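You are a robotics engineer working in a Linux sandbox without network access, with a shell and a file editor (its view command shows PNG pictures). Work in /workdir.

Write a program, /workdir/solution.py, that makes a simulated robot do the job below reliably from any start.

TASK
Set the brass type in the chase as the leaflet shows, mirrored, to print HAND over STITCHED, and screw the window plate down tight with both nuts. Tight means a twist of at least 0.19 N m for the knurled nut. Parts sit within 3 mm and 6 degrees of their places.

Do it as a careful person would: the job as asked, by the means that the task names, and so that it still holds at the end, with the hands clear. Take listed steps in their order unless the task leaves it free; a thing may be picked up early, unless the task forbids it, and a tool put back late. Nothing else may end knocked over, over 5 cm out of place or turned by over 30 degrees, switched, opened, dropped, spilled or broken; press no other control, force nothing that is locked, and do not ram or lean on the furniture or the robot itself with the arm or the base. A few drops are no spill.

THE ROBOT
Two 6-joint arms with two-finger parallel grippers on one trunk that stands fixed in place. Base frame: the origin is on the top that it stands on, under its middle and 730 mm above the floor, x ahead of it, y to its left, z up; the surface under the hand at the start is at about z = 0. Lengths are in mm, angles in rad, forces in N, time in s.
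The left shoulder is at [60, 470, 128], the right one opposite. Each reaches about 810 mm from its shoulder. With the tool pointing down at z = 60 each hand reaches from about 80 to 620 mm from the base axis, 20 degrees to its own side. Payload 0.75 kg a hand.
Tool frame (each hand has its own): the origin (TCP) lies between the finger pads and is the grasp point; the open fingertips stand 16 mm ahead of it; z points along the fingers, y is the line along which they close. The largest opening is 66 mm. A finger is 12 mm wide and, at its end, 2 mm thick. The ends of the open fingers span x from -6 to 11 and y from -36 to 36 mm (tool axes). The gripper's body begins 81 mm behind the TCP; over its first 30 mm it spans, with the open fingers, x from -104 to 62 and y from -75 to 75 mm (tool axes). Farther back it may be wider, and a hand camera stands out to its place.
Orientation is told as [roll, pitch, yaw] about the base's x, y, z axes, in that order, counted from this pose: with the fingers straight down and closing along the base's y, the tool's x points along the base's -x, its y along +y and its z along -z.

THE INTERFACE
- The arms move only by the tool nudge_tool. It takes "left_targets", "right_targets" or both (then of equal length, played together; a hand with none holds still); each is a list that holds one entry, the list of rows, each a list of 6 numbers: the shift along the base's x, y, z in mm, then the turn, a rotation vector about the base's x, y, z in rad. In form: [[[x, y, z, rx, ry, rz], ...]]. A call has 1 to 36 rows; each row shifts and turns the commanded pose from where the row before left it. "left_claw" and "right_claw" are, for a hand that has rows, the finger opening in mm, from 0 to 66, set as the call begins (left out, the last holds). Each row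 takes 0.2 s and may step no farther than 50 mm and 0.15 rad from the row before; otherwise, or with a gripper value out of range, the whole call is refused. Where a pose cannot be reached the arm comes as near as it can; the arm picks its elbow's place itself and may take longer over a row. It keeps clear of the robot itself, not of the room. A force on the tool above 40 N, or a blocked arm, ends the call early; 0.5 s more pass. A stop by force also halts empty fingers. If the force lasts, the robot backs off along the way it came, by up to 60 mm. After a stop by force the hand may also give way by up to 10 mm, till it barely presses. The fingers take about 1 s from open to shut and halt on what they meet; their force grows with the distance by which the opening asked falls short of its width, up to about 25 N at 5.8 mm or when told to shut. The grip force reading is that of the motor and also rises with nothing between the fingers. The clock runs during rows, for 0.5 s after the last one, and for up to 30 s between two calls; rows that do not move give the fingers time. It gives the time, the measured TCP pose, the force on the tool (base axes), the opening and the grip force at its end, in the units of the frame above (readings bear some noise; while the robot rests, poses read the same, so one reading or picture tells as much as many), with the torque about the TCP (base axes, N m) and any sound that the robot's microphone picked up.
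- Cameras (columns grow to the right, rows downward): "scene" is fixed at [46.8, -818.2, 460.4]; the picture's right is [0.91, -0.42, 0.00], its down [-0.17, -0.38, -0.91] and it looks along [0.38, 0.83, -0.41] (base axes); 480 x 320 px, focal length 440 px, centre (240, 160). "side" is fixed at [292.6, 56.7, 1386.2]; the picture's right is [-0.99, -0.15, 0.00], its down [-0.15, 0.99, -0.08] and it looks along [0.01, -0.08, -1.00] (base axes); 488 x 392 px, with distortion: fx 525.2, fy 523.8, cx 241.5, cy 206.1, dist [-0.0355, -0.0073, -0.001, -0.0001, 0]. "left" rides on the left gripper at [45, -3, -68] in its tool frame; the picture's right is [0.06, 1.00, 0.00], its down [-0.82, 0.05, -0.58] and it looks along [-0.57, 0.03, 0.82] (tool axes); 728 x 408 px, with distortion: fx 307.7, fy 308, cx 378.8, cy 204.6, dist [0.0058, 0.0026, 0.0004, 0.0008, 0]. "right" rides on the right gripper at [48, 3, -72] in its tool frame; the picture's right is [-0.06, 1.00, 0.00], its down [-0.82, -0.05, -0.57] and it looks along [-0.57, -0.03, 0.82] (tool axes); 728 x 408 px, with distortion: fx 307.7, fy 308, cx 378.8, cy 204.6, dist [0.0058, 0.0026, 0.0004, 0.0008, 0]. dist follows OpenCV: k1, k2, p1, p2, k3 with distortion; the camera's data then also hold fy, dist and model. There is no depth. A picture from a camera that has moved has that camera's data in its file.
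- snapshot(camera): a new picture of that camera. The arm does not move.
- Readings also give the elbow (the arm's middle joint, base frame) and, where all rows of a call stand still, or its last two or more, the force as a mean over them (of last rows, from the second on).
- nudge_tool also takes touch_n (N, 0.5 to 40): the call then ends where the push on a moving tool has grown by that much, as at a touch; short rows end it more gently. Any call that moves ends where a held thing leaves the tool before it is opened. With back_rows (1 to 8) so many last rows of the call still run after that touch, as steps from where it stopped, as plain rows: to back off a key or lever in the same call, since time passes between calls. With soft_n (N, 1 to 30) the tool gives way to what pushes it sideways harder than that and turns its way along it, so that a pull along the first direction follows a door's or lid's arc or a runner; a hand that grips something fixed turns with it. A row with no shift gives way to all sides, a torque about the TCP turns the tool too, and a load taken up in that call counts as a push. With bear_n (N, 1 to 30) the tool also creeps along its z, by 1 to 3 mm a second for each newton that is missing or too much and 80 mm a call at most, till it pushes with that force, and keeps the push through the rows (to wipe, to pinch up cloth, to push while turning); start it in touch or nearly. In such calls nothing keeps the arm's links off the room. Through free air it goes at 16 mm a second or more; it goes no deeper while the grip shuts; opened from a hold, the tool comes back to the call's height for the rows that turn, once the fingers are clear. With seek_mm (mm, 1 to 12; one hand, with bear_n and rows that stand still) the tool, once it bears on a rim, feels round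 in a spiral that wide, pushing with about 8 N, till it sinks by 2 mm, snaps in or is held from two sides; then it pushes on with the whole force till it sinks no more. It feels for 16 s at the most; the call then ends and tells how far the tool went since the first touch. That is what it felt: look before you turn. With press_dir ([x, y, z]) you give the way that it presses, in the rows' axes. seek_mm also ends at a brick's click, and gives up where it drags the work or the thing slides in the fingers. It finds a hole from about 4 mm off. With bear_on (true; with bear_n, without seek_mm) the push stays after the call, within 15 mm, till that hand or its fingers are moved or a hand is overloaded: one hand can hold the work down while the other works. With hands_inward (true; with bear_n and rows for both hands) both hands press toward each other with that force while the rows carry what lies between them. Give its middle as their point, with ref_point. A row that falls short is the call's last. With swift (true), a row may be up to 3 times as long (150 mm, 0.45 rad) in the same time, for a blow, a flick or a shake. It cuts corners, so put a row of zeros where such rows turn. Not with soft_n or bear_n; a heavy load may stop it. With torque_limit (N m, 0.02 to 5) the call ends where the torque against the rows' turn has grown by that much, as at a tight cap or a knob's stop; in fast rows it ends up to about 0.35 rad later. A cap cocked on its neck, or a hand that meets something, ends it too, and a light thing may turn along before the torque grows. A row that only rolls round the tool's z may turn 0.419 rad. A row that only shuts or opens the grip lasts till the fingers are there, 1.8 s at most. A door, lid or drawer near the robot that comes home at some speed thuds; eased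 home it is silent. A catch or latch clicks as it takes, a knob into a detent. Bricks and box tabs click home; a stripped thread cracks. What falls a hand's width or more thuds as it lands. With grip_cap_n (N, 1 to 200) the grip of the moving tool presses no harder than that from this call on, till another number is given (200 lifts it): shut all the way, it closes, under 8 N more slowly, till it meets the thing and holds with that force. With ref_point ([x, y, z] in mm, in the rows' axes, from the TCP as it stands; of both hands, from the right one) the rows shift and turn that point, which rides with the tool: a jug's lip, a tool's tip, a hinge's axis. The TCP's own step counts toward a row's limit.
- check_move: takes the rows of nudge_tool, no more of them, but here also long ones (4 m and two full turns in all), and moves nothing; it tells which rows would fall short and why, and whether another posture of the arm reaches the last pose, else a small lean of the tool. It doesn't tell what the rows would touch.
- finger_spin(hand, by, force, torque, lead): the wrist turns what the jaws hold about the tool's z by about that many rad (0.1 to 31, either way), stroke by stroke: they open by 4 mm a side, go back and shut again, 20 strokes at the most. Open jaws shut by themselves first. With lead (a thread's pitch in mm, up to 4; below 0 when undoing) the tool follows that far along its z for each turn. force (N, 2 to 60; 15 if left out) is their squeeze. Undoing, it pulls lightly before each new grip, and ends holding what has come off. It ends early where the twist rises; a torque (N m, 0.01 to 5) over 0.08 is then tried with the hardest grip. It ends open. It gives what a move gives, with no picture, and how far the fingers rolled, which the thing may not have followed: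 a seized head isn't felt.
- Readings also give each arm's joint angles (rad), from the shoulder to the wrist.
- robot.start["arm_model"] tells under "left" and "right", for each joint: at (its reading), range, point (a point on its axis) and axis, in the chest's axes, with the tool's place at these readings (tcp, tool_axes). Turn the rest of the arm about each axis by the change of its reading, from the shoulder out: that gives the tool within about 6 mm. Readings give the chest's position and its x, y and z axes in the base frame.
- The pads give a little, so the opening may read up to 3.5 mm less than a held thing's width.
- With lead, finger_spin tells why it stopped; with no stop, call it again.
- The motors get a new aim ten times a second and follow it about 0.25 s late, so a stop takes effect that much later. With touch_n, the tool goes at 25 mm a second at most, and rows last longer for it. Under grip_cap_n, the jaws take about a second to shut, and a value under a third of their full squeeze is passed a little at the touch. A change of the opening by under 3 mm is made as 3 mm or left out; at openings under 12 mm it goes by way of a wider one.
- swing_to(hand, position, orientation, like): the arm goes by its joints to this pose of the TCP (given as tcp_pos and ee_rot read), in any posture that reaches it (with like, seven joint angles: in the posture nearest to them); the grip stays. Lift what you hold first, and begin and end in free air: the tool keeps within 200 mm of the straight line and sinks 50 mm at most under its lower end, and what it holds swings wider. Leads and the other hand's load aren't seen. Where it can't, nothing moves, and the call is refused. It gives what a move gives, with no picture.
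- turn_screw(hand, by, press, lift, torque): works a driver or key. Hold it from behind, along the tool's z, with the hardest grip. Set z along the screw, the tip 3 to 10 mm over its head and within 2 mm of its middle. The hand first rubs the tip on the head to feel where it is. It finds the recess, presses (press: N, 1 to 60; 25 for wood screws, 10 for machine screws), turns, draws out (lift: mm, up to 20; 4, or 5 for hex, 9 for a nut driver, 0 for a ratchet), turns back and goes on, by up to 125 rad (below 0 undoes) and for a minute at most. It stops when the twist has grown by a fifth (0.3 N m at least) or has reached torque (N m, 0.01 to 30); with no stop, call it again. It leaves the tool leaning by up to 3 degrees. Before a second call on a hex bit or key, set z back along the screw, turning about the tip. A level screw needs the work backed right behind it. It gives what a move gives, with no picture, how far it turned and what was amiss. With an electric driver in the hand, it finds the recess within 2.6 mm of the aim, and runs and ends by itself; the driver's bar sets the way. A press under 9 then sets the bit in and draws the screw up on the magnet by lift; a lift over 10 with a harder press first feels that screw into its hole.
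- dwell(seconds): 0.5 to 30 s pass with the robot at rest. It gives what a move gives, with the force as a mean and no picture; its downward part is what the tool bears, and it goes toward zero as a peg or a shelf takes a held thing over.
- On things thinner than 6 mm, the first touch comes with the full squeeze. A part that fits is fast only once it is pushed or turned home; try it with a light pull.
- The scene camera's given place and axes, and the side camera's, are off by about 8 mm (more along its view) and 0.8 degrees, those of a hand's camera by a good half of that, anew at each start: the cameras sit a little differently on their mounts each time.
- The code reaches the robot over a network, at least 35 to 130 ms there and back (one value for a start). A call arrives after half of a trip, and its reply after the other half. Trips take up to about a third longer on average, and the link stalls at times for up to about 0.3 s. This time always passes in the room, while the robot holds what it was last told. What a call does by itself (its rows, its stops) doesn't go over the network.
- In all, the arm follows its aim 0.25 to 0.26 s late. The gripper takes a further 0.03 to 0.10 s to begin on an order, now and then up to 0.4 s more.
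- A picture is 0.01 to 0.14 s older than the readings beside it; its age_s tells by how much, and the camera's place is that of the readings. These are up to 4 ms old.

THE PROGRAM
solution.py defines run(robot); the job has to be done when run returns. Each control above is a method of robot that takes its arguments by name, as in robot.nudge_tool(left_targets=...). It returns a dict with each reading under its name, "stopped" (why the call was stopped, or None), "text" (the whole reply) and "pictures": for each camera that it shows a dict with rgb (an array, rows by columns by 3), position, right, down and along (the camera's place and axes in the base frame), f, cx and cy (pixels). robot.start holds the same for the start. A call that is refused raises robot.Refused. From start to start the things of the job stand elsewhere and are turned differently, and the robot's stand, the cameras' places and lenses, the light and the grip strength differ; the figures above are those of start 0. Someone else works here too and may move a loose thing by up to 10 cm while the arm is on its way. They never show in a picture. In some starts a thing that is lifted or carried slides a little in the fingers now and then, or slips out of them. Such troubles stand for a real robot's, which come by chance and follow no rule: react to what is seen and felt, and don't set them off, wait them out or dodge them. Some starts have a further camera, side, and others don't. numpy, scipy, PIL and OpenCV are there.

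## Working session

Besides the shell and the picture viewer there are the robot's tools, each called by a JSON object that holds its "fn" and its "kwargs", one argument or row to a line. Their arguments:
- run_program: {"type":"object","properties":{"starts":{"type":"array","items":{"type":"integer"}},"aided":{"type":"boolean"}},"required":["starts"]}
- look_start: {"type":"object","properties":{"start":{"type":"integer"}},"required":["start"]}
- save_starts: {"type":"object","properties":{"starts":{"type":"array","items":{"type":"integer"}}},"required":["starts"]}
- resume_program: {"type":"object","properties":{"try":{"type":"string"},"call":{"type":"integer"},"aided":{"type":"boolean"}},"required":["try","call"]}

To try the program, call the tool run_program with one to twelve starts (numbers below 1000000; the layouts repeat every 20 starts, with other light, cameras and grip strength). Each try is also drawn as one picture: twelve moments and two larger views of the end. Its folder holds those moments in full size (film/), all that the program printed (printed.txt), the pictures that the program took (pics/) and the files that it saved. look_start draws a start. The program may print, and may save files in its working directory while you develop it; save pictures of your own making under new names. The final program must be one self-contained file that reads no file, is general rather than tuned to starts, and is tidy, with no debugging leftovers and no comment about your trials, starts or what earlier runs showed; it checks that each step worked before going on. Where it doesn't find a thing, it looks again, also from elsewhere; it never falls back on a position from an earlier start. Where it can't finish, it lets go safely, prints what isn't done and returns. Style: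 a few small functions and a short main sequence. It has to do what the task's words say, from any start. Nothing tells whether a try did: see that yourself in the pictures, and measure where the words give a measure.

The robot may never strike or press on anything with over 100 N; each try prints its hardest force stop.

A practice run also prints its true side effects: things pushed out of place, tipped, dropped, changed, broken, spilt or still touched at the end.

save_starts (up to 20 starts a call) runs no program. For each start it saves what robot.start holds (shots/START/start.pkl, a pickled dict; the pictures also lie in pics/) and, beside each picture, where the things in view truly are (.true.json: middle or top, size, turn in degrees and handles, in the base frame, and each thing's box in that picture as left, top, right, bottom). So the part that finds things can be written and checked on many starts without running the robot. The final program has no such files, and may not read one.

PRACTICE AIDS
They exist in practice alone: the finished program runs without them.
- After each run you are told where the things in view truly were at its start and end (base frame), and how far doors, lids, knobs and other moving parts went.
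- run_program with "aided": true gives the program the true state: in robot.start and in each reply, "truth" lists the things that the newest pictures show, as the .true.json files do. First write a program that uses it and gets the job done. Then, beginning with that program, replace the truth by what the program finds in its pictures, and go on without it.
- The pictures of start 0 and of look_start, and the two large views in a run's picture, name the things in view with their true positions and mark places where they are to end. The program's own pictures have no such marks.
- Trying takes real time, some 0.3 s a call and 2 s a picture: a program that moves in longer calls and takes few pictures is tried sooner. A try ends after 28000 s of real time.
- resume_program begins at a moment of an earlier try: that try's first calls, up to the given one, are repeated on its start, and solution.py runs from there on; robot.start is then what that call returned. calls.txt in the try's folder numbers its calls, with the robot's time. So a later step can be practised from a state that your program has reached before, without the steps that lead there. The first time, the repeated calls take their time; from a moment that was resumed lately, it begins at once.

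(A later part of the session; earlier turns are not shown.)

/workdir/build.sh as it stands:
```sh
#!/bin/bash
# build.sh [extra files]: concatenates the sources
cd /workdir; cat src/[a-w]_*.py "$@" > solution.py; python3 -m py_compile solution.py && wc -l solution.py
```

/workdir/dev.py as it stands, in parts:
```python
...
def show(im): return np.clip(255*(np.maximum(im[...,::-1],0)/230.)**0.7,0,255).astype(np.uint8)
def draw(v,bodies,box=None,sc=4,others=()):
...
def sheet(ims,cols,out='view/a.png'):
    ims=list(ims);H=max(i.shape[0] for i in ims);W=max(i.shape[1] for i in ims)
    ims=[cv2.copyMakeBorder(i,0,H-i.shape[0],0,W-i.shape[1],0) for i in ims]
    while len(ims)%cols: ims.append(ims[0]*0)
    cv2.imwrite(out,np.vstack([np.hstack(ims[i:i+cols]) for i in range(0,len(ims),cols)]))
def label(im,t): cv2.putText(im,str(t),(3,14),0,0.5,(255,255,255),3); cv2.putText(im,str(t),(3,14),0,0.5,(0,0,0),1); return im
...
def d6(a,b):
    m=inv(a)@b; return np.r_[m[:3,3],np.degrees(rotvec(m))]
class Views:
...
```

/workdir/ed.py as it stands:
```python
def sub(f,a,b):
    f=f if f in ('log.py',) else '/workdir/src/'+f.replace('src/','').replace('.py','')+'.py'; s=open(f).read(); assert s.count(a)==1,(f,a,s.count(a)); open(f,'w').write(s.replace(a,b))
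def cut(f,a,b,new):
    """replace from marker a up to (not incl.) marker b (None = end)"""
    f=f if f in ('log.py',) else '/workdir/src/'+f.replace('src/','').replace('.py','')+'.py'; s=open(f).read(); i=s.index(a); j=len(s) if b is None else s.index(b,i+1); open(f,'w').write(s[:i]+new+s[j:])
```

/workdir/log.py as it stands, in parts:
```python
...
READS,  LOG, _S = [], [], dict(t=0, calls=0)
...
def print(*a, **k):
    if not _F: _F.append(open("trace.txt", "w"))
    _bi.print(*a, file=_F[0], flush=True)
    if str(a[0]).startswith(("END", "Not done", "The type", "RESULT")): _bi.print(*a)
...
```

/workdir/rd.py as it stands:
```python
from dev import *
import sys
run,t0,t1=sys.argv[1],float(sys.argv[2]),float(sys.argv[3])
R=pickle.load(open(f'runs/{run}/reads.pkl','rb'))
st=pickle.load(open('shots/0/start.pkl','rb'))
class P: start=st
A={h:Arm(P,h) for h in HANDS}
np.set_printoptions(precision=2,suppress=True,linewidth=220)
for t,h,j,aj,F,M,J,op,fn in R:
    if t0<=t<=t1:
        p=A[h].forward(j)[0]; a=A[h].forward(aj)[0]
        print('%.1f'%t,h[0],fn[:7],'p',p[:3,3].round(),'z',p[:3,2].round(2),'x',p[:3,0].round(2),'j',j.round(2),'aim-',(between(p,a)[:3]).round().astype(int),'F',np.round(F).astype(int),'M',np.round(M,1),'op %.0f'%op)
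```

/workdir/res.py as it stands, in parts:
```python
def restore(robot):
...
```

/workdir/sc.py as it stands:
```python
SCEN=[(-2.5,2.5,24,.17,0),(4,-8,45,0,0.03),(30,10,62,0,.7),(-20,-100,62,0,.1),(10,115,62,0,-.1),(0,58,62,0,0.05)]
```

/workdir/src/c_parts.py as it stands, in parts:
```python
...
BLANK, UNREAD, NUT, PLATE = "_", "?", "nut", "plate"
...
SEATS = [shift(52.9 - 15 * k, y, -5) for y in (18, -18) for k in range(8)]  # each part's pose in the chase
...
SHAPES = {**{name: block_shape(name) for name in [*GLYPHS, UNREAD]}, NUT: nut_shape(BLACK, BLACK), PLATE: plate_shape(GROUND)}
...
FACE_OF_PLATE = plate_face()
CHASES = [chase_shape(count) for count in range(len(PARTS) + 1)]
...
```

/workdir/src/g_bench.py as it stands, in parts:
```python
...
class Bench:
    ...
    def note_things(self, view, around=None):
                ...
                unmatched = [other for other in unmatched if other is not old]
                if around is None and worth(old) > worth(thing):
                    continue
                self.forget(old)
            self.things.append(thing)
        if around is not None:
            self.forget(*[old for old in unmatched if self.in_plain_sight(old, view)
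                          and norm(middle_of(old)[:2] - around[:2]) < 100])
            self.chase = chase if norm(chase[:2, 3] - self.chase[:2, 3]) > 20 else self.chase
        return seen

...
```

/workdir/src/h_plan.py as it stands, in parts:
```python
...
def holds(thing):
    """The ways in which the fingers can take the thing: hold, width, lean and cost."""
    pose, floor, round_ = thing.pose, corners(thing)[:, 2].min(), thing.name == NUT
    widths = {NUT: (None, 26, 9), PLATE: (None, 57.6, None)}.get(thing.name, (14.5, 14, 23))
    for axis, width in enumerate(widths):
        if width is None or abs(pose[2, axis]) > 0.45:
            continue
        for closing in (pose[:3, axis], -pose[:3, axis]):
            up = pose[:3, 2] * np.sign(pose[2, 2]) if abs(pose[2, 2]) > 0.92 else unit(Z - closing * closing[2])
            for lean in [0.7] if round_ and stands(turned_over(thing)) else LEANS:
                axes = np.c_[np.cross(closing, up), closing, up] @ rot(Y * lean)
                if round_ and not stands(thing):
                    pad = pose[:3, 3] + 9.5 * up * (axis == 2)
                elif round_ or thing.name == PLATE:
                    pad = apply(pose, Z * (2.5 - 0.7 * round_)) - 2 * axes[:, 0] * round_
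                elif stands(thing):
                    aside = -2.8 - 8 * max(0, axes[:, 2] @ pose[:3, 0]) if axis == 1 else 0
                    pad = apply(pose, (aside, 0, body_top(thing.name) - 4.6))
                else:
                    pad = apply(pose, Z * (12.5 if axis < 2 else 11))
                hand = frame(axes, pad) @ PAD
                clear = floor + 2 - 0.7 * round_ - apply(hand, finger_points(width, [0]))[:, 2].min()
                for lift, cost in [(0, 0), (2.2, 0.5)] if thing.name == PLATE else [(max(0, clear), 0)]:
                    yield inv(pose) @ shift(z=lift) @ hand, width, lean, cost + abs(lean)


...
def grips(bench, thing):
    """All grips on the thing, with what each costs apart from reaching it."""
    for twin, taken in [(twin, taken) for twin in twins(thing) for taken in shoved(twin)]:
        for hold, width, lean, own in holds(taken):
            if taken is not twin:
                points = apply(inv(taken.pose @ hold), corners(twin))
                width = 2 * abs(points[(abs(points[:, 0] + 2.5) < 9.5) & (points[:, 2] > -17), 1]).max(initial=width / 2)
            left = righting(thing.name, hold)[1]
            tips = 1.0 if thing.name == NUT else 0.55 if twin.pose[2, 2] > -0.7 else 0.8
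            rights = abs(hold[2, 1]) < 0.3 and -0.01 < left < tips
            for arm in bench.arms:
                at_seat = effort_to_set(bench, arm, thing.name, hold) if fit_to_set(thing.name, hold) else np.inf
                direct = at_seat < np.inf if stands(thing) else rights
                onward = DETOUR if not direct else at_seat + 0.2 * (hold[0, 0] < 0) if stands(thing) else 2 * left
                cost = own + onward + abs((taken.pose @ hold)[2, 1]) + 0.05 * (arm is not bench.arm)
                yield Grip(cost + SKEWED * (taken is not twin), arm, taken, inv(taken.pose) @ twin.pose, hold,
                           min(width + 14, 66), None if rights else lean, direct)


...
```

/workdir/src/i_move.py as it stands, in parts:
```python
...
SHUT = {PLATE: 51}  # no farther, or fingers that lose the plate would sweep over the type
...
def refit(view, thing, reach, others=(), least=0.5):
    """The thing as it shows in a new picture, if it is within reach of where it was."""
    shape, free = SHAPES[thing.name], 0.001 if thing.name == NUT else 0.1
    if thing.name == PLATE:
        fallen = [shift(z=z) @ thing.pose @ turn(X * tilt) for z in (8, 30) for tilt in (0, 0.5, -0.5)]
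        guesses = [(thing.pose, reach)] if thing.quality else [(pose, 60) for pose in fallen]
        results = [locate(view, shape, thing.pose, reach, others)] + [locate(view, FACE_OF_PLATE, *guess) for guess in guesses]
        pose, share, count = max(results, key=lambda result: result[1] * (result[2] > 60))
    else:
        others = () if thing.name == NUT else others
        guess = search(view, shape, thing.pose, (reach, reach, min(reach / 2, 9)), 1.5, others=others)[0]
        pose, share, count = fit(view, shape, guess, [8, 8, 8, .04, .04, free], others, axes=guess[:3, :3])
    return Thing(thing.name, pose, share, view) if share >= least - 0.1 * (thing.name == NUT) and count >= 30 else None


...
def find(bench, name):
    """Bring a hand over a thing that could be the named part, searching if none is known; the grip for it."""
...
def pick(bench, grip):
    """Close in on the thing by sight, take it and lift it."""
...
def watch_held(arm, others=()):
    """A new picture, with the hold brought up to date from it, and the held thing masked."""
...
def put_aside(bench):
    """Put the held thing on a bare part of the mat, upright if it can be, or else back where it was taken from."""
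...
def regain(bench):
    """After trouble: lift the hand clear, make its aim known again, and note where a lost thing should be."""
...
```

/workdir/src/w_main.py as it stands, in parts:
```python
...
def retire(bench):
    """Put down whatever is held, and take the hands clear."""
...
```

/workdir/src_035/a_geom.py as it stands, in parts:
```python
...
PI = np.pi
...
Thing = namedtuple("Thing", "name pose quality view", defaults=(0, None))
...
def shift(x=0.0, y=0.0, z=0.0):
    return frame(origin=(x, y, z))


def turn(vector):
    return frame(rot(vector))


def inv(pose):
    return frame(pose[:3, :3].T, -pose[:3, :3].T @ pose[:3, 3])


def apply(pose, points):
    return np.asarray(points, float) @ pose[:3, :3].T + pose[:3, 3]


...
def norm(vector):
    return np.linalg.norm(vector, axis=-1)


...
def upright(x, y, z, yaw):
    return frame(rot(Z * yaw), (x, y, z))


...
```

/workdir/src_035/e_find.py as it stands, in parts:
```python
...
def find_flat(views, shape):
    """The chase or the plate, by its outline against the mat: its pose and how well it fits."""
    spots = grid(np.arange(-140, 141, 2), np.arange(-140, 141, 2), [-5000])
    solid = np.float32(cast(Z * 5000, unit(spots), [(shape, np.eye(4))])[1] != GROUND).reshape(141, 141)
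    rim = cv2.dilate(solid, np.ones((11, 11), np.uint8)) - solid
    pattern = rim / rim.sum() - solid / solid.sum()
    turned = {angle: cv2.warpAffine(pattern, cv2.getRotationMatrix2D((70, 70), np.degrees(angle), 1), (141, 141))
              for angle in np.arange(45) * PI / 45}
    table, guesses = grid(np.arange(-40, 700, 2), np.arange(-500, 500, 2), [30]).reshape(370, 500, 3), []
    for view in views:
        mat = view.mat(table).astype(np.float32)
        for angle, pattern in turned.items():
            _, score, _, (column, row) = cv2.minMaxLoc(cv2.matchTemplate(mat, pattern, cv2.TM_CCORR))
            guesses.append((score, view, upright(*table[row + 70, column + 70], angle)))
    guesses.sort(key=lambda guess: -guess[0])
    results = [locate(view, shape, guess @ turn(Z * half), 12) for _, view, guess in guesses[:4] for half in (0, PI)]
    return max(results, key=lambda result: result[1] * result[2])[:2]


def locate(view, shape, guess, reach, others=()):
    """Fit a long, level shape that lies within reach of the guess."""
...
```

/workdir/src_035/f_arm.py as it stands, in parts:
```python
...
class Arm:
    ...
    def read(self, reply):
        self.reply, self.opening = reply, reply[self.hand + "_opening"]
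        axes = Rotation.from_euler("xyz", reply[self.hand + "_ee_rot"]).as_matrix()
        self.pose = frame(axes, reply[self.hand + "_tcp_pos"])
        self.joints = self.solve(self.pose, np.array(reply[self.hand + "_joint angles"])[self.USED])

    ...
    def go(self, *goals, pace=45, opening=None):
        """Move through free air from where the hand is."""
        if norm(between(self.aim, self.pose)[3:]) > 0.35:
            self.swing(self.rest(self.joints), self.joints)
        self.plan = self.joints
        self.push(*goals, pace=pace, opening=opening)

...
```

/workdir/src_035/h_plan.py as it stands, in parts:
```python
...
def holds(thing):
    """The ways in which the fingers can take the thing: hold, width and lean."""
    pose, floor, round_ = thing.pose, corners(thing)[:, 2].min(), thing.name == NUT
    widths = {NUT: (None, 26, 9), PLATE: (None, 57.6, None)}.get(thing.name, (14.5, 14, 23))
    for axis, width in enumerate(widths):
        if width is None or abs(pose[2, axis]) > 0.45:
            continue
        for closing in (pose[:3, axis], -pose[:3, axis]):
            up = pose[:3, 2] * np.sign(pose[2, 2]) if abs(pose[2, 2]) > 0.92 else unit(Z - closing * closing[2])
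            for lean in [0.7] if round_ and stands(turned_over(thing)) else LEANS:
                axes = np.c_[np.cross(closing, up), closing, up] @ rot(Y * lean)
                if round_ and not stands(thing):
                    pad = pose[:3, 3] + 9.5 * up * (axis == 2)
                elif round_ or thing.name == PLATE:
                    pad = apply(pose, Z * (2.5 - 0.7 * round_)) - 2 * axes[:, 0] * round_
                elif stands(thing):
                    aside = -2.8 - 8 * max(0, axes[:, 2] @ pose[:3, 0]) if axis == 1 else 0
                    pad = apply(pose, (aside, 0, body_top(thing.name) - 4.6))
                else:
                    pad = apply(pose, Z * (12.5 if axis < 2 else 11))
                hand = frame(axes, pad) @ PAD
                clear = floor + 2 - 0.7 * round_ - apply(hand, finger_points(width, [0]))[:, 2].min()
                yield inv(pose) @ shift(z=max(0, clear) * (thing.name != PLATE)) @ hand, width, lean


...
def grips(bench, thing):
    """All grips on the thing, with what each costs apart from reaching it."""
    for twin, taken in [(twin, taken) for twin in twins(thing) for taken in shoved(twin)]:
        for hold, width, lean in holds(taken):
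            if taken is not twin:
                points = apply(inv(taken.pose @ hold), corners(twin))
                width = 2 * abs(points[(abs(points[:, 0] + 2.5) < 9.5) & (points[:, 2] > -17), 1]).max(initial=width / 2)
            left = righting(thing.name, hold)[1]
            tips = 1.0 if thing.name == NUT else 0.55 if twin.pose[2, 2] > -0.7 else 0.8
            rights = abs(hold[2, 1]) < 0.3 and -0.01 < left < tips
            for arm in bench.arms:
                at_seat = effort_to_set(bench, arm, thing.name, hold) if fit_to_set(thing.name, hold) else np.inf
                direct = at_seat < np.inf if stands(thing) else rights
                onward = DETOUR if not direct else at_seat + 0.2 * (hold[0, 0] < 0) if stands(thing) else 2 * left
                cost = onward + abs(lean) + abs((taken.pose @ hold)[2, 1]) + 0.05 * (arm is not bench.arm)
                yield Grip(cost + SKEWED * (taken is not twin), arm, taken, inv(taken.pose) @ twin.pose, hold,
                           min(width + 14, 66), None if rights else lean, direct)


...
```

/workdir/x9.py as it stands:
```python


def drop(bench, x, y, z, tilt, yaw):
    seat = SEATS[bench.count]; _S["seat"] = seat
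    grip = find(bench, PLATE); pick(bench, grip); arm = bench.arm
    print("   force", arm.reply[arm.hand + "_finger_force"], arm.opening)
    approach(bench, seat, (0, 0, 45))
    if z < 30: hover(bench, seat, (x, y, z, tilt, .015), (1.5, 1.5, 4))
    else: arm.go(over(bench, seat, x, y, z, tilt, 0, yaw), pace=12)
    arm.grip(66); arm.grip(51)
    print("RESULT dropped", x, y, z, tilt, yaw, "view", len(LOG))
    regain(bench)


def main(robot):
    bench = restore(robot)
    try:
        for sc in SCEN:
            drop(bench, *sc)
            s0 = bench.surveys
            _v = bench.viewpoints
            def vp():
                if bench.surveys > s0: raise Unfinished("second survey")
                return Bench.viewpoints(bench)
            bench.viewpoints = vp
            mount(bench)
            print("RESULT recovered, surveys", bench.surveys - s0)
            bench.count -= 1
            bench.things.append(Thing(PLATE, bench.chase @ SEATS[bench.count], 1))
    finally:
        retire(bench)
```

```bash
cd /workdir && cat > f11.py <<'E'
from dev import *
V=Views('040_start18'); ims=[]
for i,(x,y,a) in ((6,(256,36,-90)),(9,(250,50,-90)),(12,(251,45,90)),(22,(249,37,-90))):
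    v=V[i]; ch=v.l['chase']; res=[]
    for z in (23,45):
        for tilt in (0,.5,-.5):
            p,s,c=locate(v,FACE_OF_PLATE,upright(x,y,z,np.radians(a))@turn(X*tilt),60); res.append((s,c,z,tilt,p))
    for z in (23,45):
        p,s,c=locate(v,FACE_OF_PLATE,upright(x,y,z,np.radians(a)),24); res.append((s,c,z,9,p))
    res.sort(key=lambda r:-r[0]); print(i)
    for q in res[:8]: print('    %.2f %d z%d t%.2f'%q[:4],d6(ch,q[4]@turn(Z*PI*(a>0))).round(1))
    ims.append(label(cv2.resize(draw(v,[(FACE_OF_PLATE,res[0][4])],(150,0,550,408),1.6),None,fx=.6,fy=.6,interpolation=cv2.INTER_AREA),i))
for i in (7,8,32,31): ims.append(label(cv2.resize(show(V[i].rgb)[:,150:550],None,fx=.96,fy=.96),i))
sheet(ims,4)
E
./py f11.py
```

```text
6
    0.64 250 z45 t-0.50 [-10.6   0.6  11.  -13.8   0.2  -0.2]
    0.59 247 z45 t0.00 [-1.   0.7  2.8 -0.3 -0.4 -0.3]
    0.59 245 z45 t9.00 [-0.9  0.7  2.8 -0.3 -0.4 -0.3]
    0.54 225 z23 t9.00 [-0.1 -0.3  6.9  0.8  2.   0.3]
    0.54 224 z23 t0.00 [-0.1 -0.3  6.9  0.8  2.   0.3]
    0.39 161 z23 t-0.50 [ -4.3  -0.6  11.3 -27.1   2.7   0.8]
    0.38 151 z45 t0.50 [-7.   2.6  9.2 34.8  0.9 -0.3]
    0.34 168 z23 t0.50 [ 30.6 -10.9  -8.5  38.3  -0.8   0.2]
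9
    0.52 209 z23 t-0.50 [-3.3  0.   1.8 -0.7  0.3 -0.3]
    0.52 208 z23 t9.00 [-3.2  0.   1.8 -0.7  0.4 -0.3]
    0.51 207 z45 t-0.50 [-3.3  0.   1.8 -0.7  0.4 -0.3]
    0.51 207 z45 t9.00 [-3.2  0.   1.8 -0.7  0.4 -0.3]
    0.51 206 z45 t0.00 [-3.2  0.   1.8 -0.6  0.4 -0.3]
    0.51 205 z23 t0.00 [-3.2  0.   1.7 -0.6  0.4 -0.4]
    0.47 196 z23 t0.50 [ -7.  -30.4 -18.5  37.5   1.   -1.1]
    0.35 131 z45 t0.50 [ 3.6  5.1  8.1 24.6  0.2 -0.4]
12
    0.60 248 z45 t0.50 [-13.4   0.6  12.2 -15.4  -0.7  -0.1]
    0.58 258 z23 t0.00 [-0.3  0.9  2.2  0.3 -0.6  0.2]
    0.58 258 z45 t0.00 [-0.3  0.9  2.2  0.2 -0.6  0.2]
    0.58 258 z23 t9.00 [-0.3  0.9  2.2  0.3 -0.7  0.2]
    0.58 258 z45 t9.00 [-0.4  0.9  2.2  0.2 -0.6  0.2]
    0.55 245 z45 t-0.50 [-0.2  0.8  2.2  0.9 -0.6  0.2]
    0.48 216 z23 t0.50 [  2.4   0.2  -0.2 -13.6  -0.5   0.1]
    0.43 222 z23 t-0.50 [ 37.3 -10.8 -29.2  30.1  -0.9   0.5]
22
    0.82 338 z45 t0.50 [ 2.8 15.3 20.3 -0.5 -0.3  5.5]
    0.82 338 z45 t9.00 [ 2.8 15.3 20.3 -0.5 -0.3  5.4]
    0.81 333 z45 t0.00 [ 2.8 15.3 20.2 -0.4 -0.3  5.4]
    0.45 199 z23 t0.00 [  5.4  11.7  -0.2 -17.9  10.7   5.6]
    0.44 166 z23 t0.50 [-13.9 -16.6   4.4  37.6  -2.5   1.9]
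    0.42 195 z23 t9.00 [ 10.2  11.9 -10.8  -1.8  11.1   3.9]
    0.41 201 z45 t-0.50 [ 16.3  11.3  22.9 -37.8  10.    7.7]
    0.32 122 z23 t-0.50 [-13.6 -16.2 -19.2 -34.   -0.4   0.1]
```

View /workdir/view/a.png

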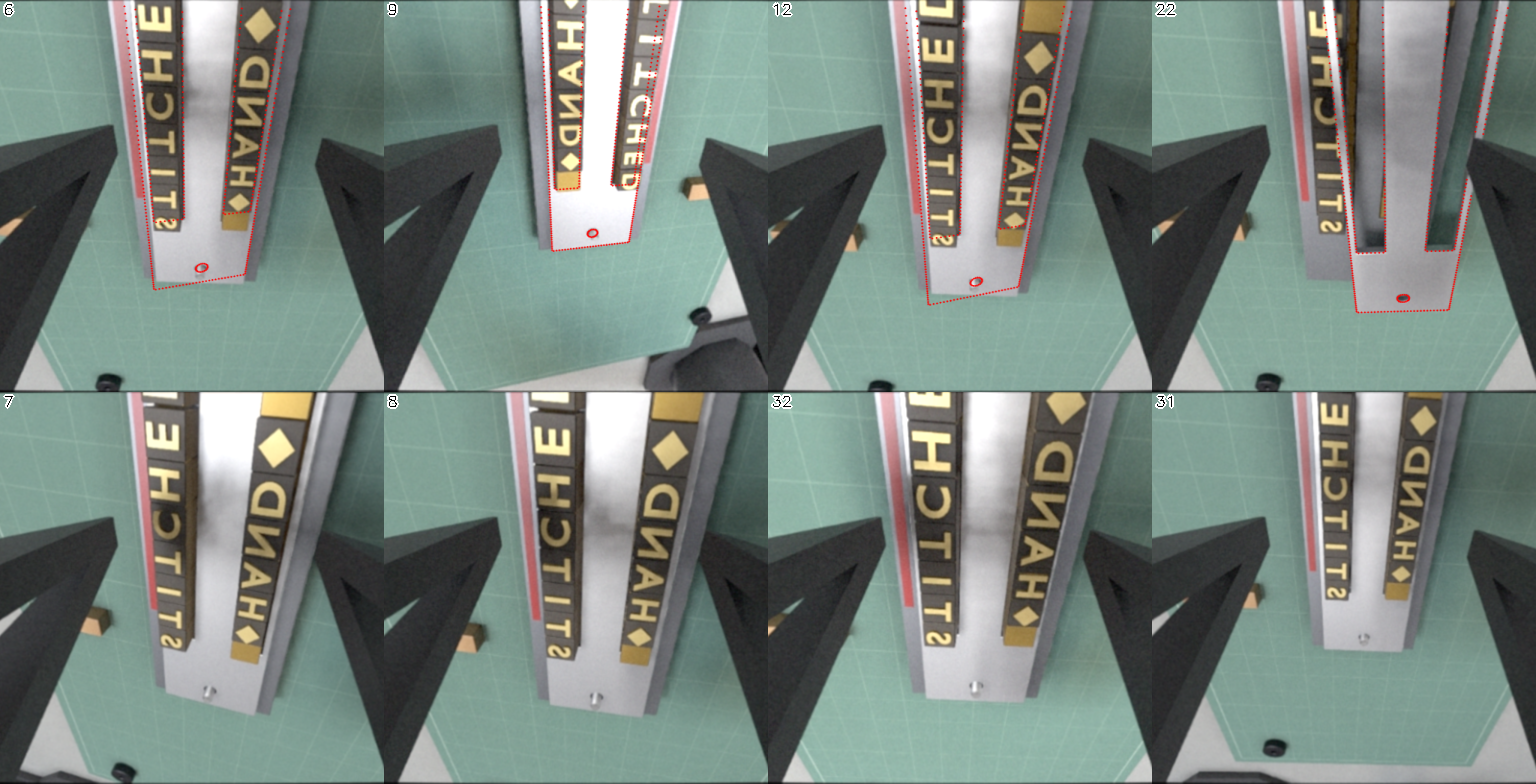

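```bash
cd /workdir && cat > /tmp/e.py <<'E'
from ed import *
sub('h_plan','''                for lift, cost in [(0, 0), (2.2, 0.5)] if thing.name == PLATE else [(max(0, clear), 0)]:
                    yield inv(pose) @ shift(z=lift) @ hand, width, lean, cost + abs(lean)
''','''                yield inv(pose) @ shift(z=max(0, clear) * (thing.name != PLATE)) @ hand, width, lean
''')
sub('h_plan','hold, width, lean and cost."""','hold, width and lean."""')
sub('h_plan','for hold, width, lean, own in holds(taken):','for hold, width, lean in holds(taken):')
sub('h_plan','cost = own + onward + abs(','cost = onward + abs(lean) + abs(')
cut('i_move','''        fallen = [shift(z=z)''','''    else:
        others = () if''','''        tries = [(shape, thing.pose, reach), (FACE_OF_PLATE, thing.pose, reach)]
        if not thing.quality:  # it has fallen: on the mat, the chase or the type, level or leaning
            tries += [(shape, shift(z=18) @ thing.pose, reach)]
            tries += [(FACE_OF_PLATE, shift(z=z) @ thing.pose @ turn(X * tilt), 60) for z in (8, 30) for tilt in (0, 0.5, -0.5)]
        pose, share, count = max((locate(view, *way, others) for way in tries), key=lambda result: result[1] * (result[2] > 60))
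''')
sub('g_bench','''            self.chase = chase if norm(chase[:2, 3] - self.chase[:2, 3]) > 20 else self.chase
''','''            if norm(chase[:2, 3] - self.chase[:2, 3]) > 20 or norm((around - apply(chase, SEATS[self.count][:3, 3]))[:2]) < 25:
                self.chase = chase
''')
E
./py /tmp/e.py
cat > f11.py <<'E'
from dev import *
for r,i,(x,y,a) in (('040_start18',6,(256,36,-90)),('040_start18',9,(250,50,-90)),('040_start18',12,(251,45,90)),('040_start18',22,(249,37,-90)),('036_start18',6,(257,41,-90)),('037_start18',5,(244,31,-89)),('038_start18',5,(226,26,-82)),('039_start18',5,(263,6,-50)),('030_start1',187,(290,-8,-89)),('035_start8',279,(254,26,-93))):
    V=Views(r); v=V[i]; ch=v.l['chase']; p,s,c=locate(v,CHASES[16],ch,33); print(r,i,'chase %.2f %d'%(s,c),d6(ch,p).round(1))
    if s>.55 and c>100: ch=p
    for oth in ([(CHASES[16],ch)],[]):
        t=refit(v,Thing(PLATE,upright(x,y,15,np.radians(a))),36,oth); print('     ',len(oth),t and ('%.2f'%t.quality,d6(ch,t.pose@turn(Z*PI*(a>0))).round(1)))
E
./py f11.py
```

```text
040_start18 6 chase 0.76 383 [-0.1  0.1 -0.9  0.4 -1.4  0. ]
      1 ('0.86', array([-0.9,  0.8,  2.8, 14.4,  1.2, -0.3]))
      0 ('0.64', array([-10.3,   0.5,  12.1, -14.2,   1.5,  -0. ]))
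040_start18 9 chase 0.79 378 [-1.4 -0.4 -0.6 -0.8  1.4 -0.5]
      1 ('0.99', array([ -4.7,   5.1, -15.8,  29.2,   0.8,  -0.2]))
      0 ('0.52', array([-2. ,  0.4,  2.3,  0.1, -1. ,  0.2]))
040_start18 12 chase 0.81 432 [-0.2  0.6 -0.8  0.4 -0.6 -0. ]
      1 ('0.78', array([ 0.1,  0.3,  2.9, -0.2, -0. ,  0.2]))
      0 ('0.60', array([-13.1,   0.1,  13.1, -15.8,  -0.1,   0. ]))
040_start18 22 chase 0.55 279 [ 0.  -0.1 -0.2 -0.  -0.2  0.1]
      1 ('0.81', array([ 2.8, 15.3, 20.2, -0.4, -0.3,  5.4]))
      0 ('0.82', array([ 2.8, 15.3, 20.3, -0.5, -0.3,  5.5]))
036_start18 6 chase 0.69 359 [-0.5 -0.  -1.   0.9 -0.5  0.1]
      1 ('0.85', array([-3.9, -0.2, 17. , -4.7, -1.1, -0.3]))
      0 ('0.85', array([-3.9, -0.2, 17. , -4.7, -1.1, -0.3]))
037_start18 5 chase 0.57 265 [-0.7  0.1 -0.1  0.6 -0.3  0. ]
      1 ('0.83', array([ 5.5, -7.7, 20.7,  0.2, -0.2,  1.8]))
      0 ('0.83', array([ 5.5, -7.7, 20.7,  0.2, -0.2,  1.8]))
038_start18 5 chase 0.59 256 [-1.5  0.3 -0.7  1.  -0.1  0.2]
      1 ('0.89', array([ 14.2, -41.8,   5. ,  37.2,   0.6,   2.6]))
      0 ('0.89', array([ 14.3, -41.8,   5. ,  37.2,   0.6,   2.6]))
039_start18 5 chase 0.69 226 [ 0.2 -0.6  0.6  0.5 -0.  -0.1]
      1 ('0.88', array([30.1, 11.3, 20.7,  0. , -0.1, 40. ]))
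      0 ('0.88', array([30.1, 11.3, 20.7,  0. , -0.1, 40. ]))
030_start1 187 chase 0.74 390 [ 0.9 -1.2 -1.2 -0.1 -0.   0. ]
      1 ('0.77', array([ -5.6, -64.5,   1.7,   4.5,  -0.4,  -0.9]))
      0 ('0.77', array([ -5.6, -64.5,   1.7,   4.5,  -0.4,  -0.9]))
035_start8 279 chase 0.20 103 [22.6 -3.2 10.3  4.2  2.3  0.5]
      1 ('0.81', array([  0.3, -21.2,  19.4,   2.2,   0.1,  -1.8]))
      0 ('0.81', array([  0.3, -21.2,  19.4,   2.2,   0.1,  -1.8]))
```

```bash
cd /workdir && cat > f11.py <<'E'
from dev import *
for r,i,(x,y,a) in (('040_start18',6,(256,36,-90)),('040_start18',9,(250,50,-90)),('040_start18',12,(251,45,90)),('036_start18',6,(257,41,-90)),('037_start18',5,(244,31,-89))):
    V=Views(r); v=V[i]; ch=v.l['chase']; p,s,c=locate(v,CHASES[16],ch,33); print(r,i)
    if s>.55 and c>100: ch=p
    oth=[(CHASES[16],ch)]; P=upright(x,y,15,np.radians(a)); sh=SHAPES[PLATE]
    tries=[(sh,P,36),(FACE_OF_PLATE,P,36),(sh,shift(z=18)@P,36),(sh,ch@SEATS[16]@turn(Z*PI*(a>0)),2)]+[(FACE_OF_PLATE, shift(z=z) @ P @ turn(X * tilt), 60) for z in (8, 30) for tilt in (0, 0.5, -0.5)]
    for k,w in enumerate(tries):
        p,s,c=locate(v,*w,oth)
        if s>.55: print('    ',k,'%.2f %d  %.0f'%(s,c,s*c),d6(ch,p@turn(Z*PI*(a>0))).round(1))
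E
./py f11.py
```

```text
040_start18 6
     2 0.62 188  117 [-0.4  0.5  3.6 -0.1  0.9 -0.2]
     3 0.62 188  117 [-0.6  0.5  3.5 -0.1  0.9 -0.2]
     5 0.81 172  140 [-6.3  0.8  3.2 15.1  1.3 -0.3]
     6 0.84 126  106 [ -3.9  -1.1  -1.2 -19.8   0.7  -0.1]
     7 0.82 239  196 [-0.4  0.5  3.5 -0.7  0.9 -0.3]
     8 0.86 189  162 [-0.9  0.8  2.8 14.4  1.2 -0.3]
     9 0.73 160  117 [-13.6  -0.2  -0.2 -10.9   0.6  -0.1]
040_start18 9
     2 0.68 224  152 [-2.3  0.3  5.1  0.3 -2.6  0.2]
     3 0.67 210  140 [-1.1  0.1  2.2  0.3 -0.5  0. ]
     5 0.99 100  99 [ -4.7   5.1 -15.8  29.2   0.8  -0.2]
     7 0.79 190  150 [-1.1  0.4  2.   0.6 -0.4  0.1]
     9 0.60 191  115 [ 27.    7.4  36.1 -45.7  -0.9  -0.3]
040_start18 12
     2 0.62 199  123 [ 0.1  0.3  3.  -0.3  0.   0.2]
     3 0.62 200  124 [ 0.1  0.3  3.  -0.2  0.   0.2]
     7 0.78 254  199 [ 0.1  0.3  2.9 -0.2 -0.   0.2]
     8 0.78 254  199 [ 0.1  0.3  2.9 -0.2 -0.   0.2]
     9 0.78 253  198 [ 0.1  0.3  2.9 -0.2 -0.   0.2]
036_start18 6
     5 0.76 139  106 [ 4.   5.5 -2.7 27.6 -2.2  0. ]
     6 0.83 133  111 [ 16.6 -10.9 -13.4 -31.   -4.7  -0.5]
     7 0.85 360  306 [-3.9 -0.2 17.  -4.7 -1.1 -0.3]
     8 0.65 256  166 [ 5.3  0.6 11.7 11.5 -0.2 -0.2]
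     9 0.85 360  306 [-3.9 -0.2 17.  -4.7 -1.1 -0.3]
037_start18 5
     6 0.67 137  91 [ 25.5 -15.7 -10.6 -25.7  -4.4   1.8]
     7 0.82 339  278 [ 5.5 -7.7 20.7  0.2 -0.2  1.8]
     9 0.83 341  282 [ 5.5 -7.7 20.7  0.2 -0.2  1.8]
```

```bash
cd /workdir && cat > /tmp/e.py <<'E'
from ed import *
sub('i_move','''            tries += [(shape, shift(z=18) @ thing.pose, reach)]
''','')
sub('i_move','key=lambda result: result[1] * (result[2] > 60))','key=lambda result: result[1] * result[2])')
E
./py /tmp/e.py
echo 'SCEN=[(4,-8,45,0,0.03),(30,10,62,0,.7),(-20,-100,62,0,.1),(-4.5,2.5,24,.17,0),(10,115,62,0,-.1),(0,58,62,0,0.05),(-5,14,45,0,0)]' > sc.py && ./build.sh log.py res.py x9.py sc.py
```

```text
1897 solution.py
```

{"fn": "resume_program", "kwargs": {
  "try": "035_start18",
  "call": 514,
  "aided": true
}}

```text
start 18: the program ran to its end; ended at 656 s after 67 calls; force stops 0; side effects: none; picture: runs/041_start18/film.png
truly, at the start (base frame, mm): type chase middle [250.0, 38.0, 29.0], turned -92.0 degrees; letter a block middle [365.0, 292.0, 27.0], turned 164.0 degrees; letter c block middle [238.0, 397.0, 12.0], turned -83.0 degrees; letter d block middle [329.0, -52.0, 27.0], turned 85.0 degrees; letter d block middle [389.0, 218.0, 27.0], turned 47.0 degrees; letter e block middle [326.0, 360.0, 27.0], turned 86.0 degrees; letter h block middle [259.0, 296.0, 27.0], turned -154.0 degrees; letter h block middle [338.0, 170.0, 27.0], turned 8.0 degrees; letter i block middle [330.0, 206.0, 27.0], turned -36.0 degrees; letter n block middle [322.0, 53.0, 27.0], turned 8.0 degrees; letter s block middle [215.0, -171.0, 27.0], turned -161.0 degrees; letter t block middle [227.0, -240.0, 27.0], turned -125.0 degrees; letter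 t block middle [297.0, -291.0, 27.0], turned 155.0 degrees; blank spacing block middle [365.0, 65.0, 25.0], turned 15.0 degrees; blank spacing block middle [315.0, -112.0, 25.0], turned -7.0 degrees; lozenge block middle [212.0, -308.0, 27.0], turned 66.0 degrees
truly, at the end (base frame, mm): type chase middle [250.0, 37.0, 29.0], turned -92.0 degrees; letter a block middle [268.0, 28.0, 37.0], turned -92.0 degrees; letter c block middle [233.0, 44.0, 37.0], turned -92.0 degrees; letter d block middle [269.0, 58.0, 37.0], turned -92.0 degrees; letter d block middle [234.0, 90.0, 37.0], turned -92.0 degrees; letter e block middle [234.0, 74.0, 37.0], turned -92.0 degrees; letter h block middle [233.0, 59.0, 37.0], turned 88.0 degrees; letter h block middle [267.0, 13.0, 37.0], turned -92.0 degrees; letter i block middle [232.0, 15.0, 37.0], turned -92.0 degrees; letter n block middle [269.0, 43.0, 37.0], turned -92.0 degrees; letter s block middle [230.0, -15.0, 37.0], turned -92.0 degrees; letter t block middle [231.0, 0.0, 37.0], turned -92.0 degrees; letter t block middle [232.0, 29.0, 37.0], turned -92.0 degrees; blank spacing block middle [270.0, 88.0, 35.0], turned -92.0 degrees; blank spacing block middle [266.0, -17.0, 35.0], turned -92.0 degrees; lozenge block middle [270.0, 73.0, 37.0], turned -92.0 degrees
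RESULT dropped 4 -8 45 0 0.03 view 5
RESULT recovered, surveys 0
END Traceback (most recent call last):
  File "solution.py", line 1839, in run
    try: globals().get("main", _run)(robot)
         ~~~~~~~~~~~~~~~~~~~~~~~~~~~^^^^^^^
  File "solution.py", line 1884, in main
    drop(bench, *sc)
    ~~~~^^^^^^^^^^^^
  File "solution.py", line 1874, in drop
    else: arm.go(over(bench, seat, x, y, z, tilt, 0, yaw), pace=12)
          ~~~~~~^^^^^^^^^^^^^^^^^^^^^^^^^^^^^^^^^^^^^^^^^^^^^^^^^^^
  File "solution.py", line 763, in go
    self.push(*goals, pace=pace, opening=opening)
    ~~~~~~~~~^^^^^^^^^^^^^^^^^^^^^^^^^^^^^^^^^^^^
  File "solution.py", line 756, in push
    self.send(aims, opening)
    ~~~~~~~~~^^^^^^^^^^^^^^^
  File "solution.py", line 810, in send
    raise Trouble(self.reply["stopped"])
<run_path>.Trouble: stopped in row 7 (left hand): the held thing left the tool; the commanded pose is now the measured one

END t=656 calls 46 views 19 real 126 cpu 17 mem 441
```

```bash
cd /workdir; grep -v "^    v\|force" runs/041_start18/trace.txt | cut -c1-150 | head -130
```

```text
restored 16 left ['nut [111 321  20   2] 1.02', 'nut [ 144 -264   31  179] 0.99', 'plate [150  49  34  90] 0.90', 'nut~0.4 [279 -69  10 157] 0.85']
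  sight v0 plate [150  49  34  90] 0.90 -> plate [150  45  34  90] 0.89
  pick left skew 0.0 cost 0.02 direct 1 lean None op 66 x [  0. -10.   0.] z [ 0.1  0.  10. ]
   held v3 op 57.4 off [-2.9  0.6 -1.4 -4.1 -0.1  0.1]
RESULT dropped 4 -8 45 0 0.03 view 5
   TROUBLE None
== plate 16  t=603 view 5 real 26 cpu 4
  sight v5 plate [242  35  16 -88] 0.00 -> plate [240  38  55 -88] 0.75
  pick left skew 0.0 cost 6.02 direct 1 lean None op 66 x [  0.3 -10.    0. ] z [ 0.2  0.  10. ]
   held v8 op 57.4 off [ 0.7 -0.1  0.1 -0.1 -0.2  0. ]
   IN PLACE True [ 0.2  0.7  0.8 -0.3  1.  -0.1] q 0.68/181
RESULT recovered, surveys 0
  sight v14 plate [249  39  37 -90] 1.00 -> plate [250  39  37 -90] 0.85
  pick left skew 0.0 cost 4.57 direct 1 lean None op 66 x [ -0. -10.  -0.] z [ 0.2 -0.  10. ]
   held v17 op 57.4 off [-1.   0.1  0.9 -1.2 -0.2  0.1]
   TROUBLE None
END Traceback (most recent call last):
  File "solution.py", line 1839, in run
    try: globals().get("main", _run)(robot)
         ~~~~~~~~~~~~~~~~~~~~~~~~~~~^^^^^^^
  File "solution.py", line 1884, in main
    drop(bench, *sc)
    ~~~~^^^^^^^^^^^^
  File "solution.py", line 1874, in drop
    else: arm.go(over(bench, seat, x, y, z, tilt, 0, yaw), pace=12)
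          ~~~~~~^^^^^^^^^^^^^^^^^^^^^^^^^^^^^^^^^^^^^^^^^^^^^^^^^^^
  File "solution.py", line 763, in go
    self.push(*goals, pace=pace, opening=opening)
    ~~~~~~~~~^^^^^^^^^^^^^^^^^^^^^^^^^^^^^^^^^^^^
  File "solution.py", line 756, in push
    self.send(aims, opening)
    ~~~~~~~~~^^^^^^^^^^^^^^^
  File "solution.py", line 810, in send
    raise Trouble(self.reply["stopped"])
<run_path>.Trouble: stopped in row 7 (left hand): the held thing left the tool; the commanded pose is now the measured one

END t=656 calls 46 views 19 real 126 cpu 17 mem 441
```

```bash
cd /workdir && cat > /tmp/s.py <<'E'
from dev import *
for d in ['040_start18','041_start18','035_start16','035_start8','035_start4','035_start18','035_start15','032_start7']:
    L=pickle.load(open(f'runs/{d}/log.pkl','rb')); print(d); o=[]
    for i,l in enumerate(L):
        if l['held'] and l['held'][0]=='plate':
            h=l['held'][1]; o.append('v%d t%.0f z%.1f r%.0f p%.0f op%.1f'%(i,l['t'],h[2,3],np.degrees(h[2,1]),np.degrees(h[2,0]),l['op']))
    print('   ',' | '.join(o))
E
./py /tmp/s.py; tail -12 runs/041_start18/calls.txt; ./py rd.py 041_start18 640 656 | cut -c1-200 | tail -14
```

```text
040_start18
    v3 t595 z13.2 r-0 p-0 op57.4 | v4 t597 z13.7 r-2 p-0 op57.4 | v5 t601 z12.9 r-1 p-0 op57.4 | v16 t662 z14.4 r-0 p-10 op57.4 | v17 t664 z13.9 r-0 p-9 op57.4 | v21 t688 z17.0 r0 p-0 op57.4 | v25 t708 z15.2 r0 p0 op57.4 | v26 t709 z15.4 r0 p0 op57.4 | v27 t713 z15.5 r0 p0 op57.4 | v28 t716 z16.0 r0 p-0 op57.4 | v29 t722 z15.7 r0 p0 op57.4
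041_start18
    v3 t594 z10.8 r-0 p-0 op57.4 | v4 t596 z12.1 r-4 p0 op57.4 | v8 t616 z13.7 r-0 p0 op57.4 | v9 t617 z13.6 r-0 p0 op57.4 | v10 t621 z13.5 r-0 p0 op57.4 | v11 t624 z13.9 r-0 p0 op57.4 | v12 t631 z13.8 r-0 p0 op57.4 | v17 t645 z15.0 r-1 p-0 op57.4 | v18 t647 z14.4 r-1 p0 op57.4
035_start16
    v230 t898 z15.1 r0 p20 op57.6 | v231 t900 z14.7 r-0 p19 op57.6 | v232 t904 z14.7 r-0 p19 op57.6 | v233 t907 z14.8 r-0 p19 op57.6 | v234 t909 z14.6 r0 p18 op57.6 | v235 t913 z14.3 r1 p14 op57.4 | v236 t916 z14.3 r-0 p13 op57.4 | v237 t924 z11.7 r-6 p13 op57.2 | v238 t929 z9.4 r-7 p13 op57.2 | v239 t933 z8.1 r-5 p10 op57.2 | v240 t938 z8.0 r-6 p9 op57.4 | v241 t941 z8.4 r-6 p11 op57.2 | v242 t945 z8.5 r-6 p12 op57.2 | v243 t948 z8.3 r-5 p13 op57.2 | v244 t951 z8.3 r-5 p14 op57.2 | v245 t959 z8.4 r-5 p14 op57.2 | v246 t966 z8.0 r-6 p15 op57.2 | v247 t973 z8.2 r-6 p16 op57.2 | v248 t978 z8.1 r-6 p18 op57.4 | v249 t982 z8.4 r-6 p19 op57.2 | v250 t985 z8.4 r-6 p20 op57.2 | v251 t988 z8.4 r-6 p19 op57.2 | v252 t991 z8.4 r-6 p19 op57.2 | v253 t998 z8.4 r-6 p19 op57.2 | v254 t1005 z8.2 r-5 p19 op57.2 | v255 t1012 z7.5 r-5 p20 op57.2 | v256 t1016 z7.4 r-5 p20 op57.2 | v260 t1035 z12.7 r1 p20 op57.6 | v261 t1037 z12.4 r0 p19 op57.2 | v262 t1044 z12.9 r-2 p20 op57.2 | v288 t1124 z16.1 r0 p20 op57.6 | v289 t1128 z16.7 r-1 p20 op57.6 | v290 t1131 z16.9 r-1 p19 op57.6 | v291 t1138 z17.0 r-0 p19 op57.6 | v292 t1144 z15.9 r0 p16 op57.6
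035_start8
    v277 t1067 z15.2 r-0 p0 op57.2 | v278 t1068 z14.0 r-1 p-1 op57.2
035_start4
    v280 t999 z13.4 r-0 p0 op57.5 | v281 t1001 z14.0 r-0 p-0 op57.5 | v282 t1004 z13.7 r-0 p0 op57.5 | v283 t1006 z14.1 r-0 p-0 op57.5 | v284 t1012 z13.9 r-0 p0 op57.5
035_start18
    v165 t595 z12.9 r-0 p-0 op57.4 | v166 t596 z15.2 r-5 p-0 op57.4 | v167 t598 z15.1 r-3 p-0 op57.4 | v168 t605 z14.9 r-3 p-1 op57.4
035_start15
    v200 t794 z13.7 r0 p-0 op57.4 | v201 t796 z14.6 r1 p-1 op57.4 | v202 t798 z13.8 r1 p-0 op57.4 | v203 t799 z14.2 r0 p-0 op57.4 | v204 t806 z14.2 r0 p-0 op57.4
032_start7
    v41 t148 z14.3 r-0 p0 op57.4 | v42 t150 z14.5 r-1 p-0 op57.4 | v43 t155 z14.3 r-1 p0 op57.4 | v44 t157 z14.3 r-1 p0 op57.4 | v45 t159 z14.3 r-1 p0 op57.4 | v46 t162 z14.3 r-1 p0 op57.4 | v47 t164 z14.3 r-1 p0 op57.4 | v48 t166 z14.3 r-1 p0 op57.4 | v49 t168 z14.3 r-1 p0 op57.4 | v50 t170 z14.3 r-1 p0 op57.4 | v77 t246 z14.5 r-0 p2 op57.4 | v78 t250 z14.1 r0 p2 op57.4 | v79 t254 z14.3 r-0 p2 op57.4 | v80 t255 z14.4 r0 p2 op57.4 | v81 t261 z14.4 r0 p2 op57.4
570 642.1 s nudge_tool
571 642.2 s snapshot
572 643.9 s nudge_tool
573 645.4 s nudge_tool
574 645.5 s snapshot
575 646.7 s nudge_tool
576 646.8 s snapshot
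577 650.0 s nudge_tool
578 651.8 s nudge_tool
579 652.6 s swing_to
580 653.7 s nudge_tool
581 655.7 s swing_to
640.5 l push p [251.  34.  68.] z [ 0.02 -0.    1.  ] x [-0. -1. -0.] j [ 1.15  0.49  1.41  0.02  1.25 -0.43] aim- [ 0 -6 25] F [ 0  1 -3] M [-0.1 -0.1  0. ] op 66
642.1 l push p [251.  37.  50.] z [0.04 0.   1.  ] x [ 0. -1.  0.] j [ 1.14  0.51  1.45  0.04  1.2  -0.44] aim- [ 0  0 -1] F [ 0  0 14] M [ 0.3 -0.4  0. ] op 66
643.9 l relax p [252.  37.  50.] z [0.04 0.   1.  ] x [ 0. -1.  0.] j [ 1.14  0.51  1.44  0.04  1.21 -0.44] aim- [ 1 -4 13] F [0 1 0] M [ 0.1  0.  -0. ] op 57
645.4 l push p [253.  37. 116.] z [0.04 0.   1.  ] x [ 0. -1.  0.] j [ 1.14  0.44  1.32  0.04  1.39 -0.44] aim- [ 0 -3 26] F [ 0  0 -5] M [-0.1 -0.   0. ] op 57
646.7 l push p [250.  38.  95.] z [0.04 0.02 1.  ] x [ 0.   -1.    0.02] j [ 1.14  0.44  1.4   0.04  1.3  -0.44] aim- [-1 -2 21] F [ 2 -6  0] M [0.1 0.  0. ] op 57
650.0 l push p [262.   7. 110.] z [0.04 0.01 1.  ] x [ 0.64 -0.77 -0.02] j [1.14 0.56 1.15 0.05 1.44 0.25] aim- [ 1 -3  6] F [-1  0  0] M [-0.1 -0.   0. ] op 51
651.8 l regain p [262.   8. 121.] z [0.05 0.   1.  ] x [ 0.64 -0.77 -0.03] j [1.14 0.56 1.11 0.05 1.49 0.25] aim- [ 0 -1  9] F [ 0  2 -1] M [-0.1 -0.1 -0. ] op 61
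652.6 l regain p [262.   7. 124.] z [0.05 0.01 1.  ] x [ 0.63 -0.77 -0.03] j [1.14 0.56 1.11 0.05 1.49 0.25] aim- [0 0 6] F [ 2 -4  1] M [0.1 0.  0. ] op 61
653.7 l push p [262.   8. 163.] z [0.05 0.01 1.  ] x [ 0.63 -0.77 -0.02] j [1.14 0.55 0.99 0.05 1.61 0.26] aim- [ 0 -1 26] F [ 0  0 -2] M [-0.1 -0.  -0. ] op 61
655.7 l park p [233. 378. 247.] z [ 0.01 -0.01  1.  ] x [ 1.   -0.01 -0.01] j [ 0.49 -0.53  2.    0.    1.69  0.48] aim- [  30 -371  -58] F [ 3 -2  2] M [-0.  -0.1 -0. ] op 61
```

```bash
cd /workdir && cat > /tmp/s.py <<'E'
from dev import *
import re
for d in sorted(glob.glob('runs/03[35]_start*')):
    L=pickle.load(open(f'{d}/log.pkl','rb')); o=[]; n=0
    # hold logged BEFORE the view's update; so entry k+1 shows the result of view k
    for i in range(1,len(L)-2):
        if L[i]['held'] and not L[i-1]['held']:
            n+=1; h=L[i]['held'][1]
            for k in (1,2):
                if not L[i+k]['held'] or L[i+k]['held'][0]!=L[i]['held'][0]: break
                g=L[i+k]['held'][1]; dz=(inv(h)@g)[2,3] if 0 else (inv(g)[:3,3]-inv(h)[:3,3])[2]
                if dz<-2.2: o.append('%s v%d/%d %.1f'%(L[i]['held'][0],i,k,dz))
                h=g
    T=open(d+'/trace.txt').read()
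    print(d[5:],n,'lost',T.count('left the tool'),' | '.join(o))
E
./py /tmp/s.py
```

```text
033_start10 22 lost 0 S v105/2 -3.1
033_start11 46 lost 5 
033_start12 28 lost 0 nut v262/1 -8.9
033_start13 28 lost 0 
033_start14 37 lost 0 
033_start15 22 lost 10 
033_start16 28 lost 6 
033_start17 28 lost 5 
033_start2 28 lost 1 T v126/2 -3.4
033_start3 23 lost 0 
033_start5 25 lost 2 
033_start7 37 lost 2 nut v316/1 -8.1 | nut v374/1 -5.3
035_start14 24 lost 0 nut v235/1 -7.9
035_start15 21 lost 0 
035_start16 28 lost 2 _ v26/1 -2.3
035_start18 19 lost 0 plate v165/1 -2.4
035_start27 34 lost 1 
035_start31 26 lost 0 
035_start32 25 lost 0 ? v81/1 -4.4 | nut v224/1 -5.6
035_start33 37 lost 3 
035_start4 27 lost 1 
035_start5 28 lost 0 nut v215/1 -7.4
035_start6 23 lost 0 
035_start8 28 lost 4 
```

```bash
cd /workdir && cat > x10.py <<'E'


def main(robot):
    bench = restore(robot); _S["seat"] = SEATS[16]
    try:
        for dz, shut in [(1, 51), (1, 0), (-4, 51), (1, 51), (1, 0), (-4, 51)]:
            SHUT[PLATE] = shut
            try:
                grip = find(bench, PLATE); pick(bench, grip._replace(hold=shift(z=dz) @ grip.hold)); arm = bench.arm
                home = bench.taken.pose @ arm.held.hold; out = []
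                for k in range(5):
                    s = (-1) ** k
                    arm.go(shift(0, 40 * s, 50) @ home @ turn(Z * .5 * s), shift(0, 0, 60) @ home, shift(0, 0, 25) @ home, pace=45 if k % 2 else 12)
                    watch_held(arm); h = arm.held.hold
                    out.append("z%.1f r%.0f" % (h[2, 3], np.degrees(h[2, 1])))
                print("RESULT", dz, shut, arm.reply[arm.hand + "_finger_force"], out)
                put_aside(bench)
            except Trouble as e:
                print("RESULT", dz, shut, "LOST", out, str(e)[:60]); regain(bench)
    finally:
        retire(bench)
E
./build.sh log.py res.py x10.py
```

```text
1886 solution.py
```

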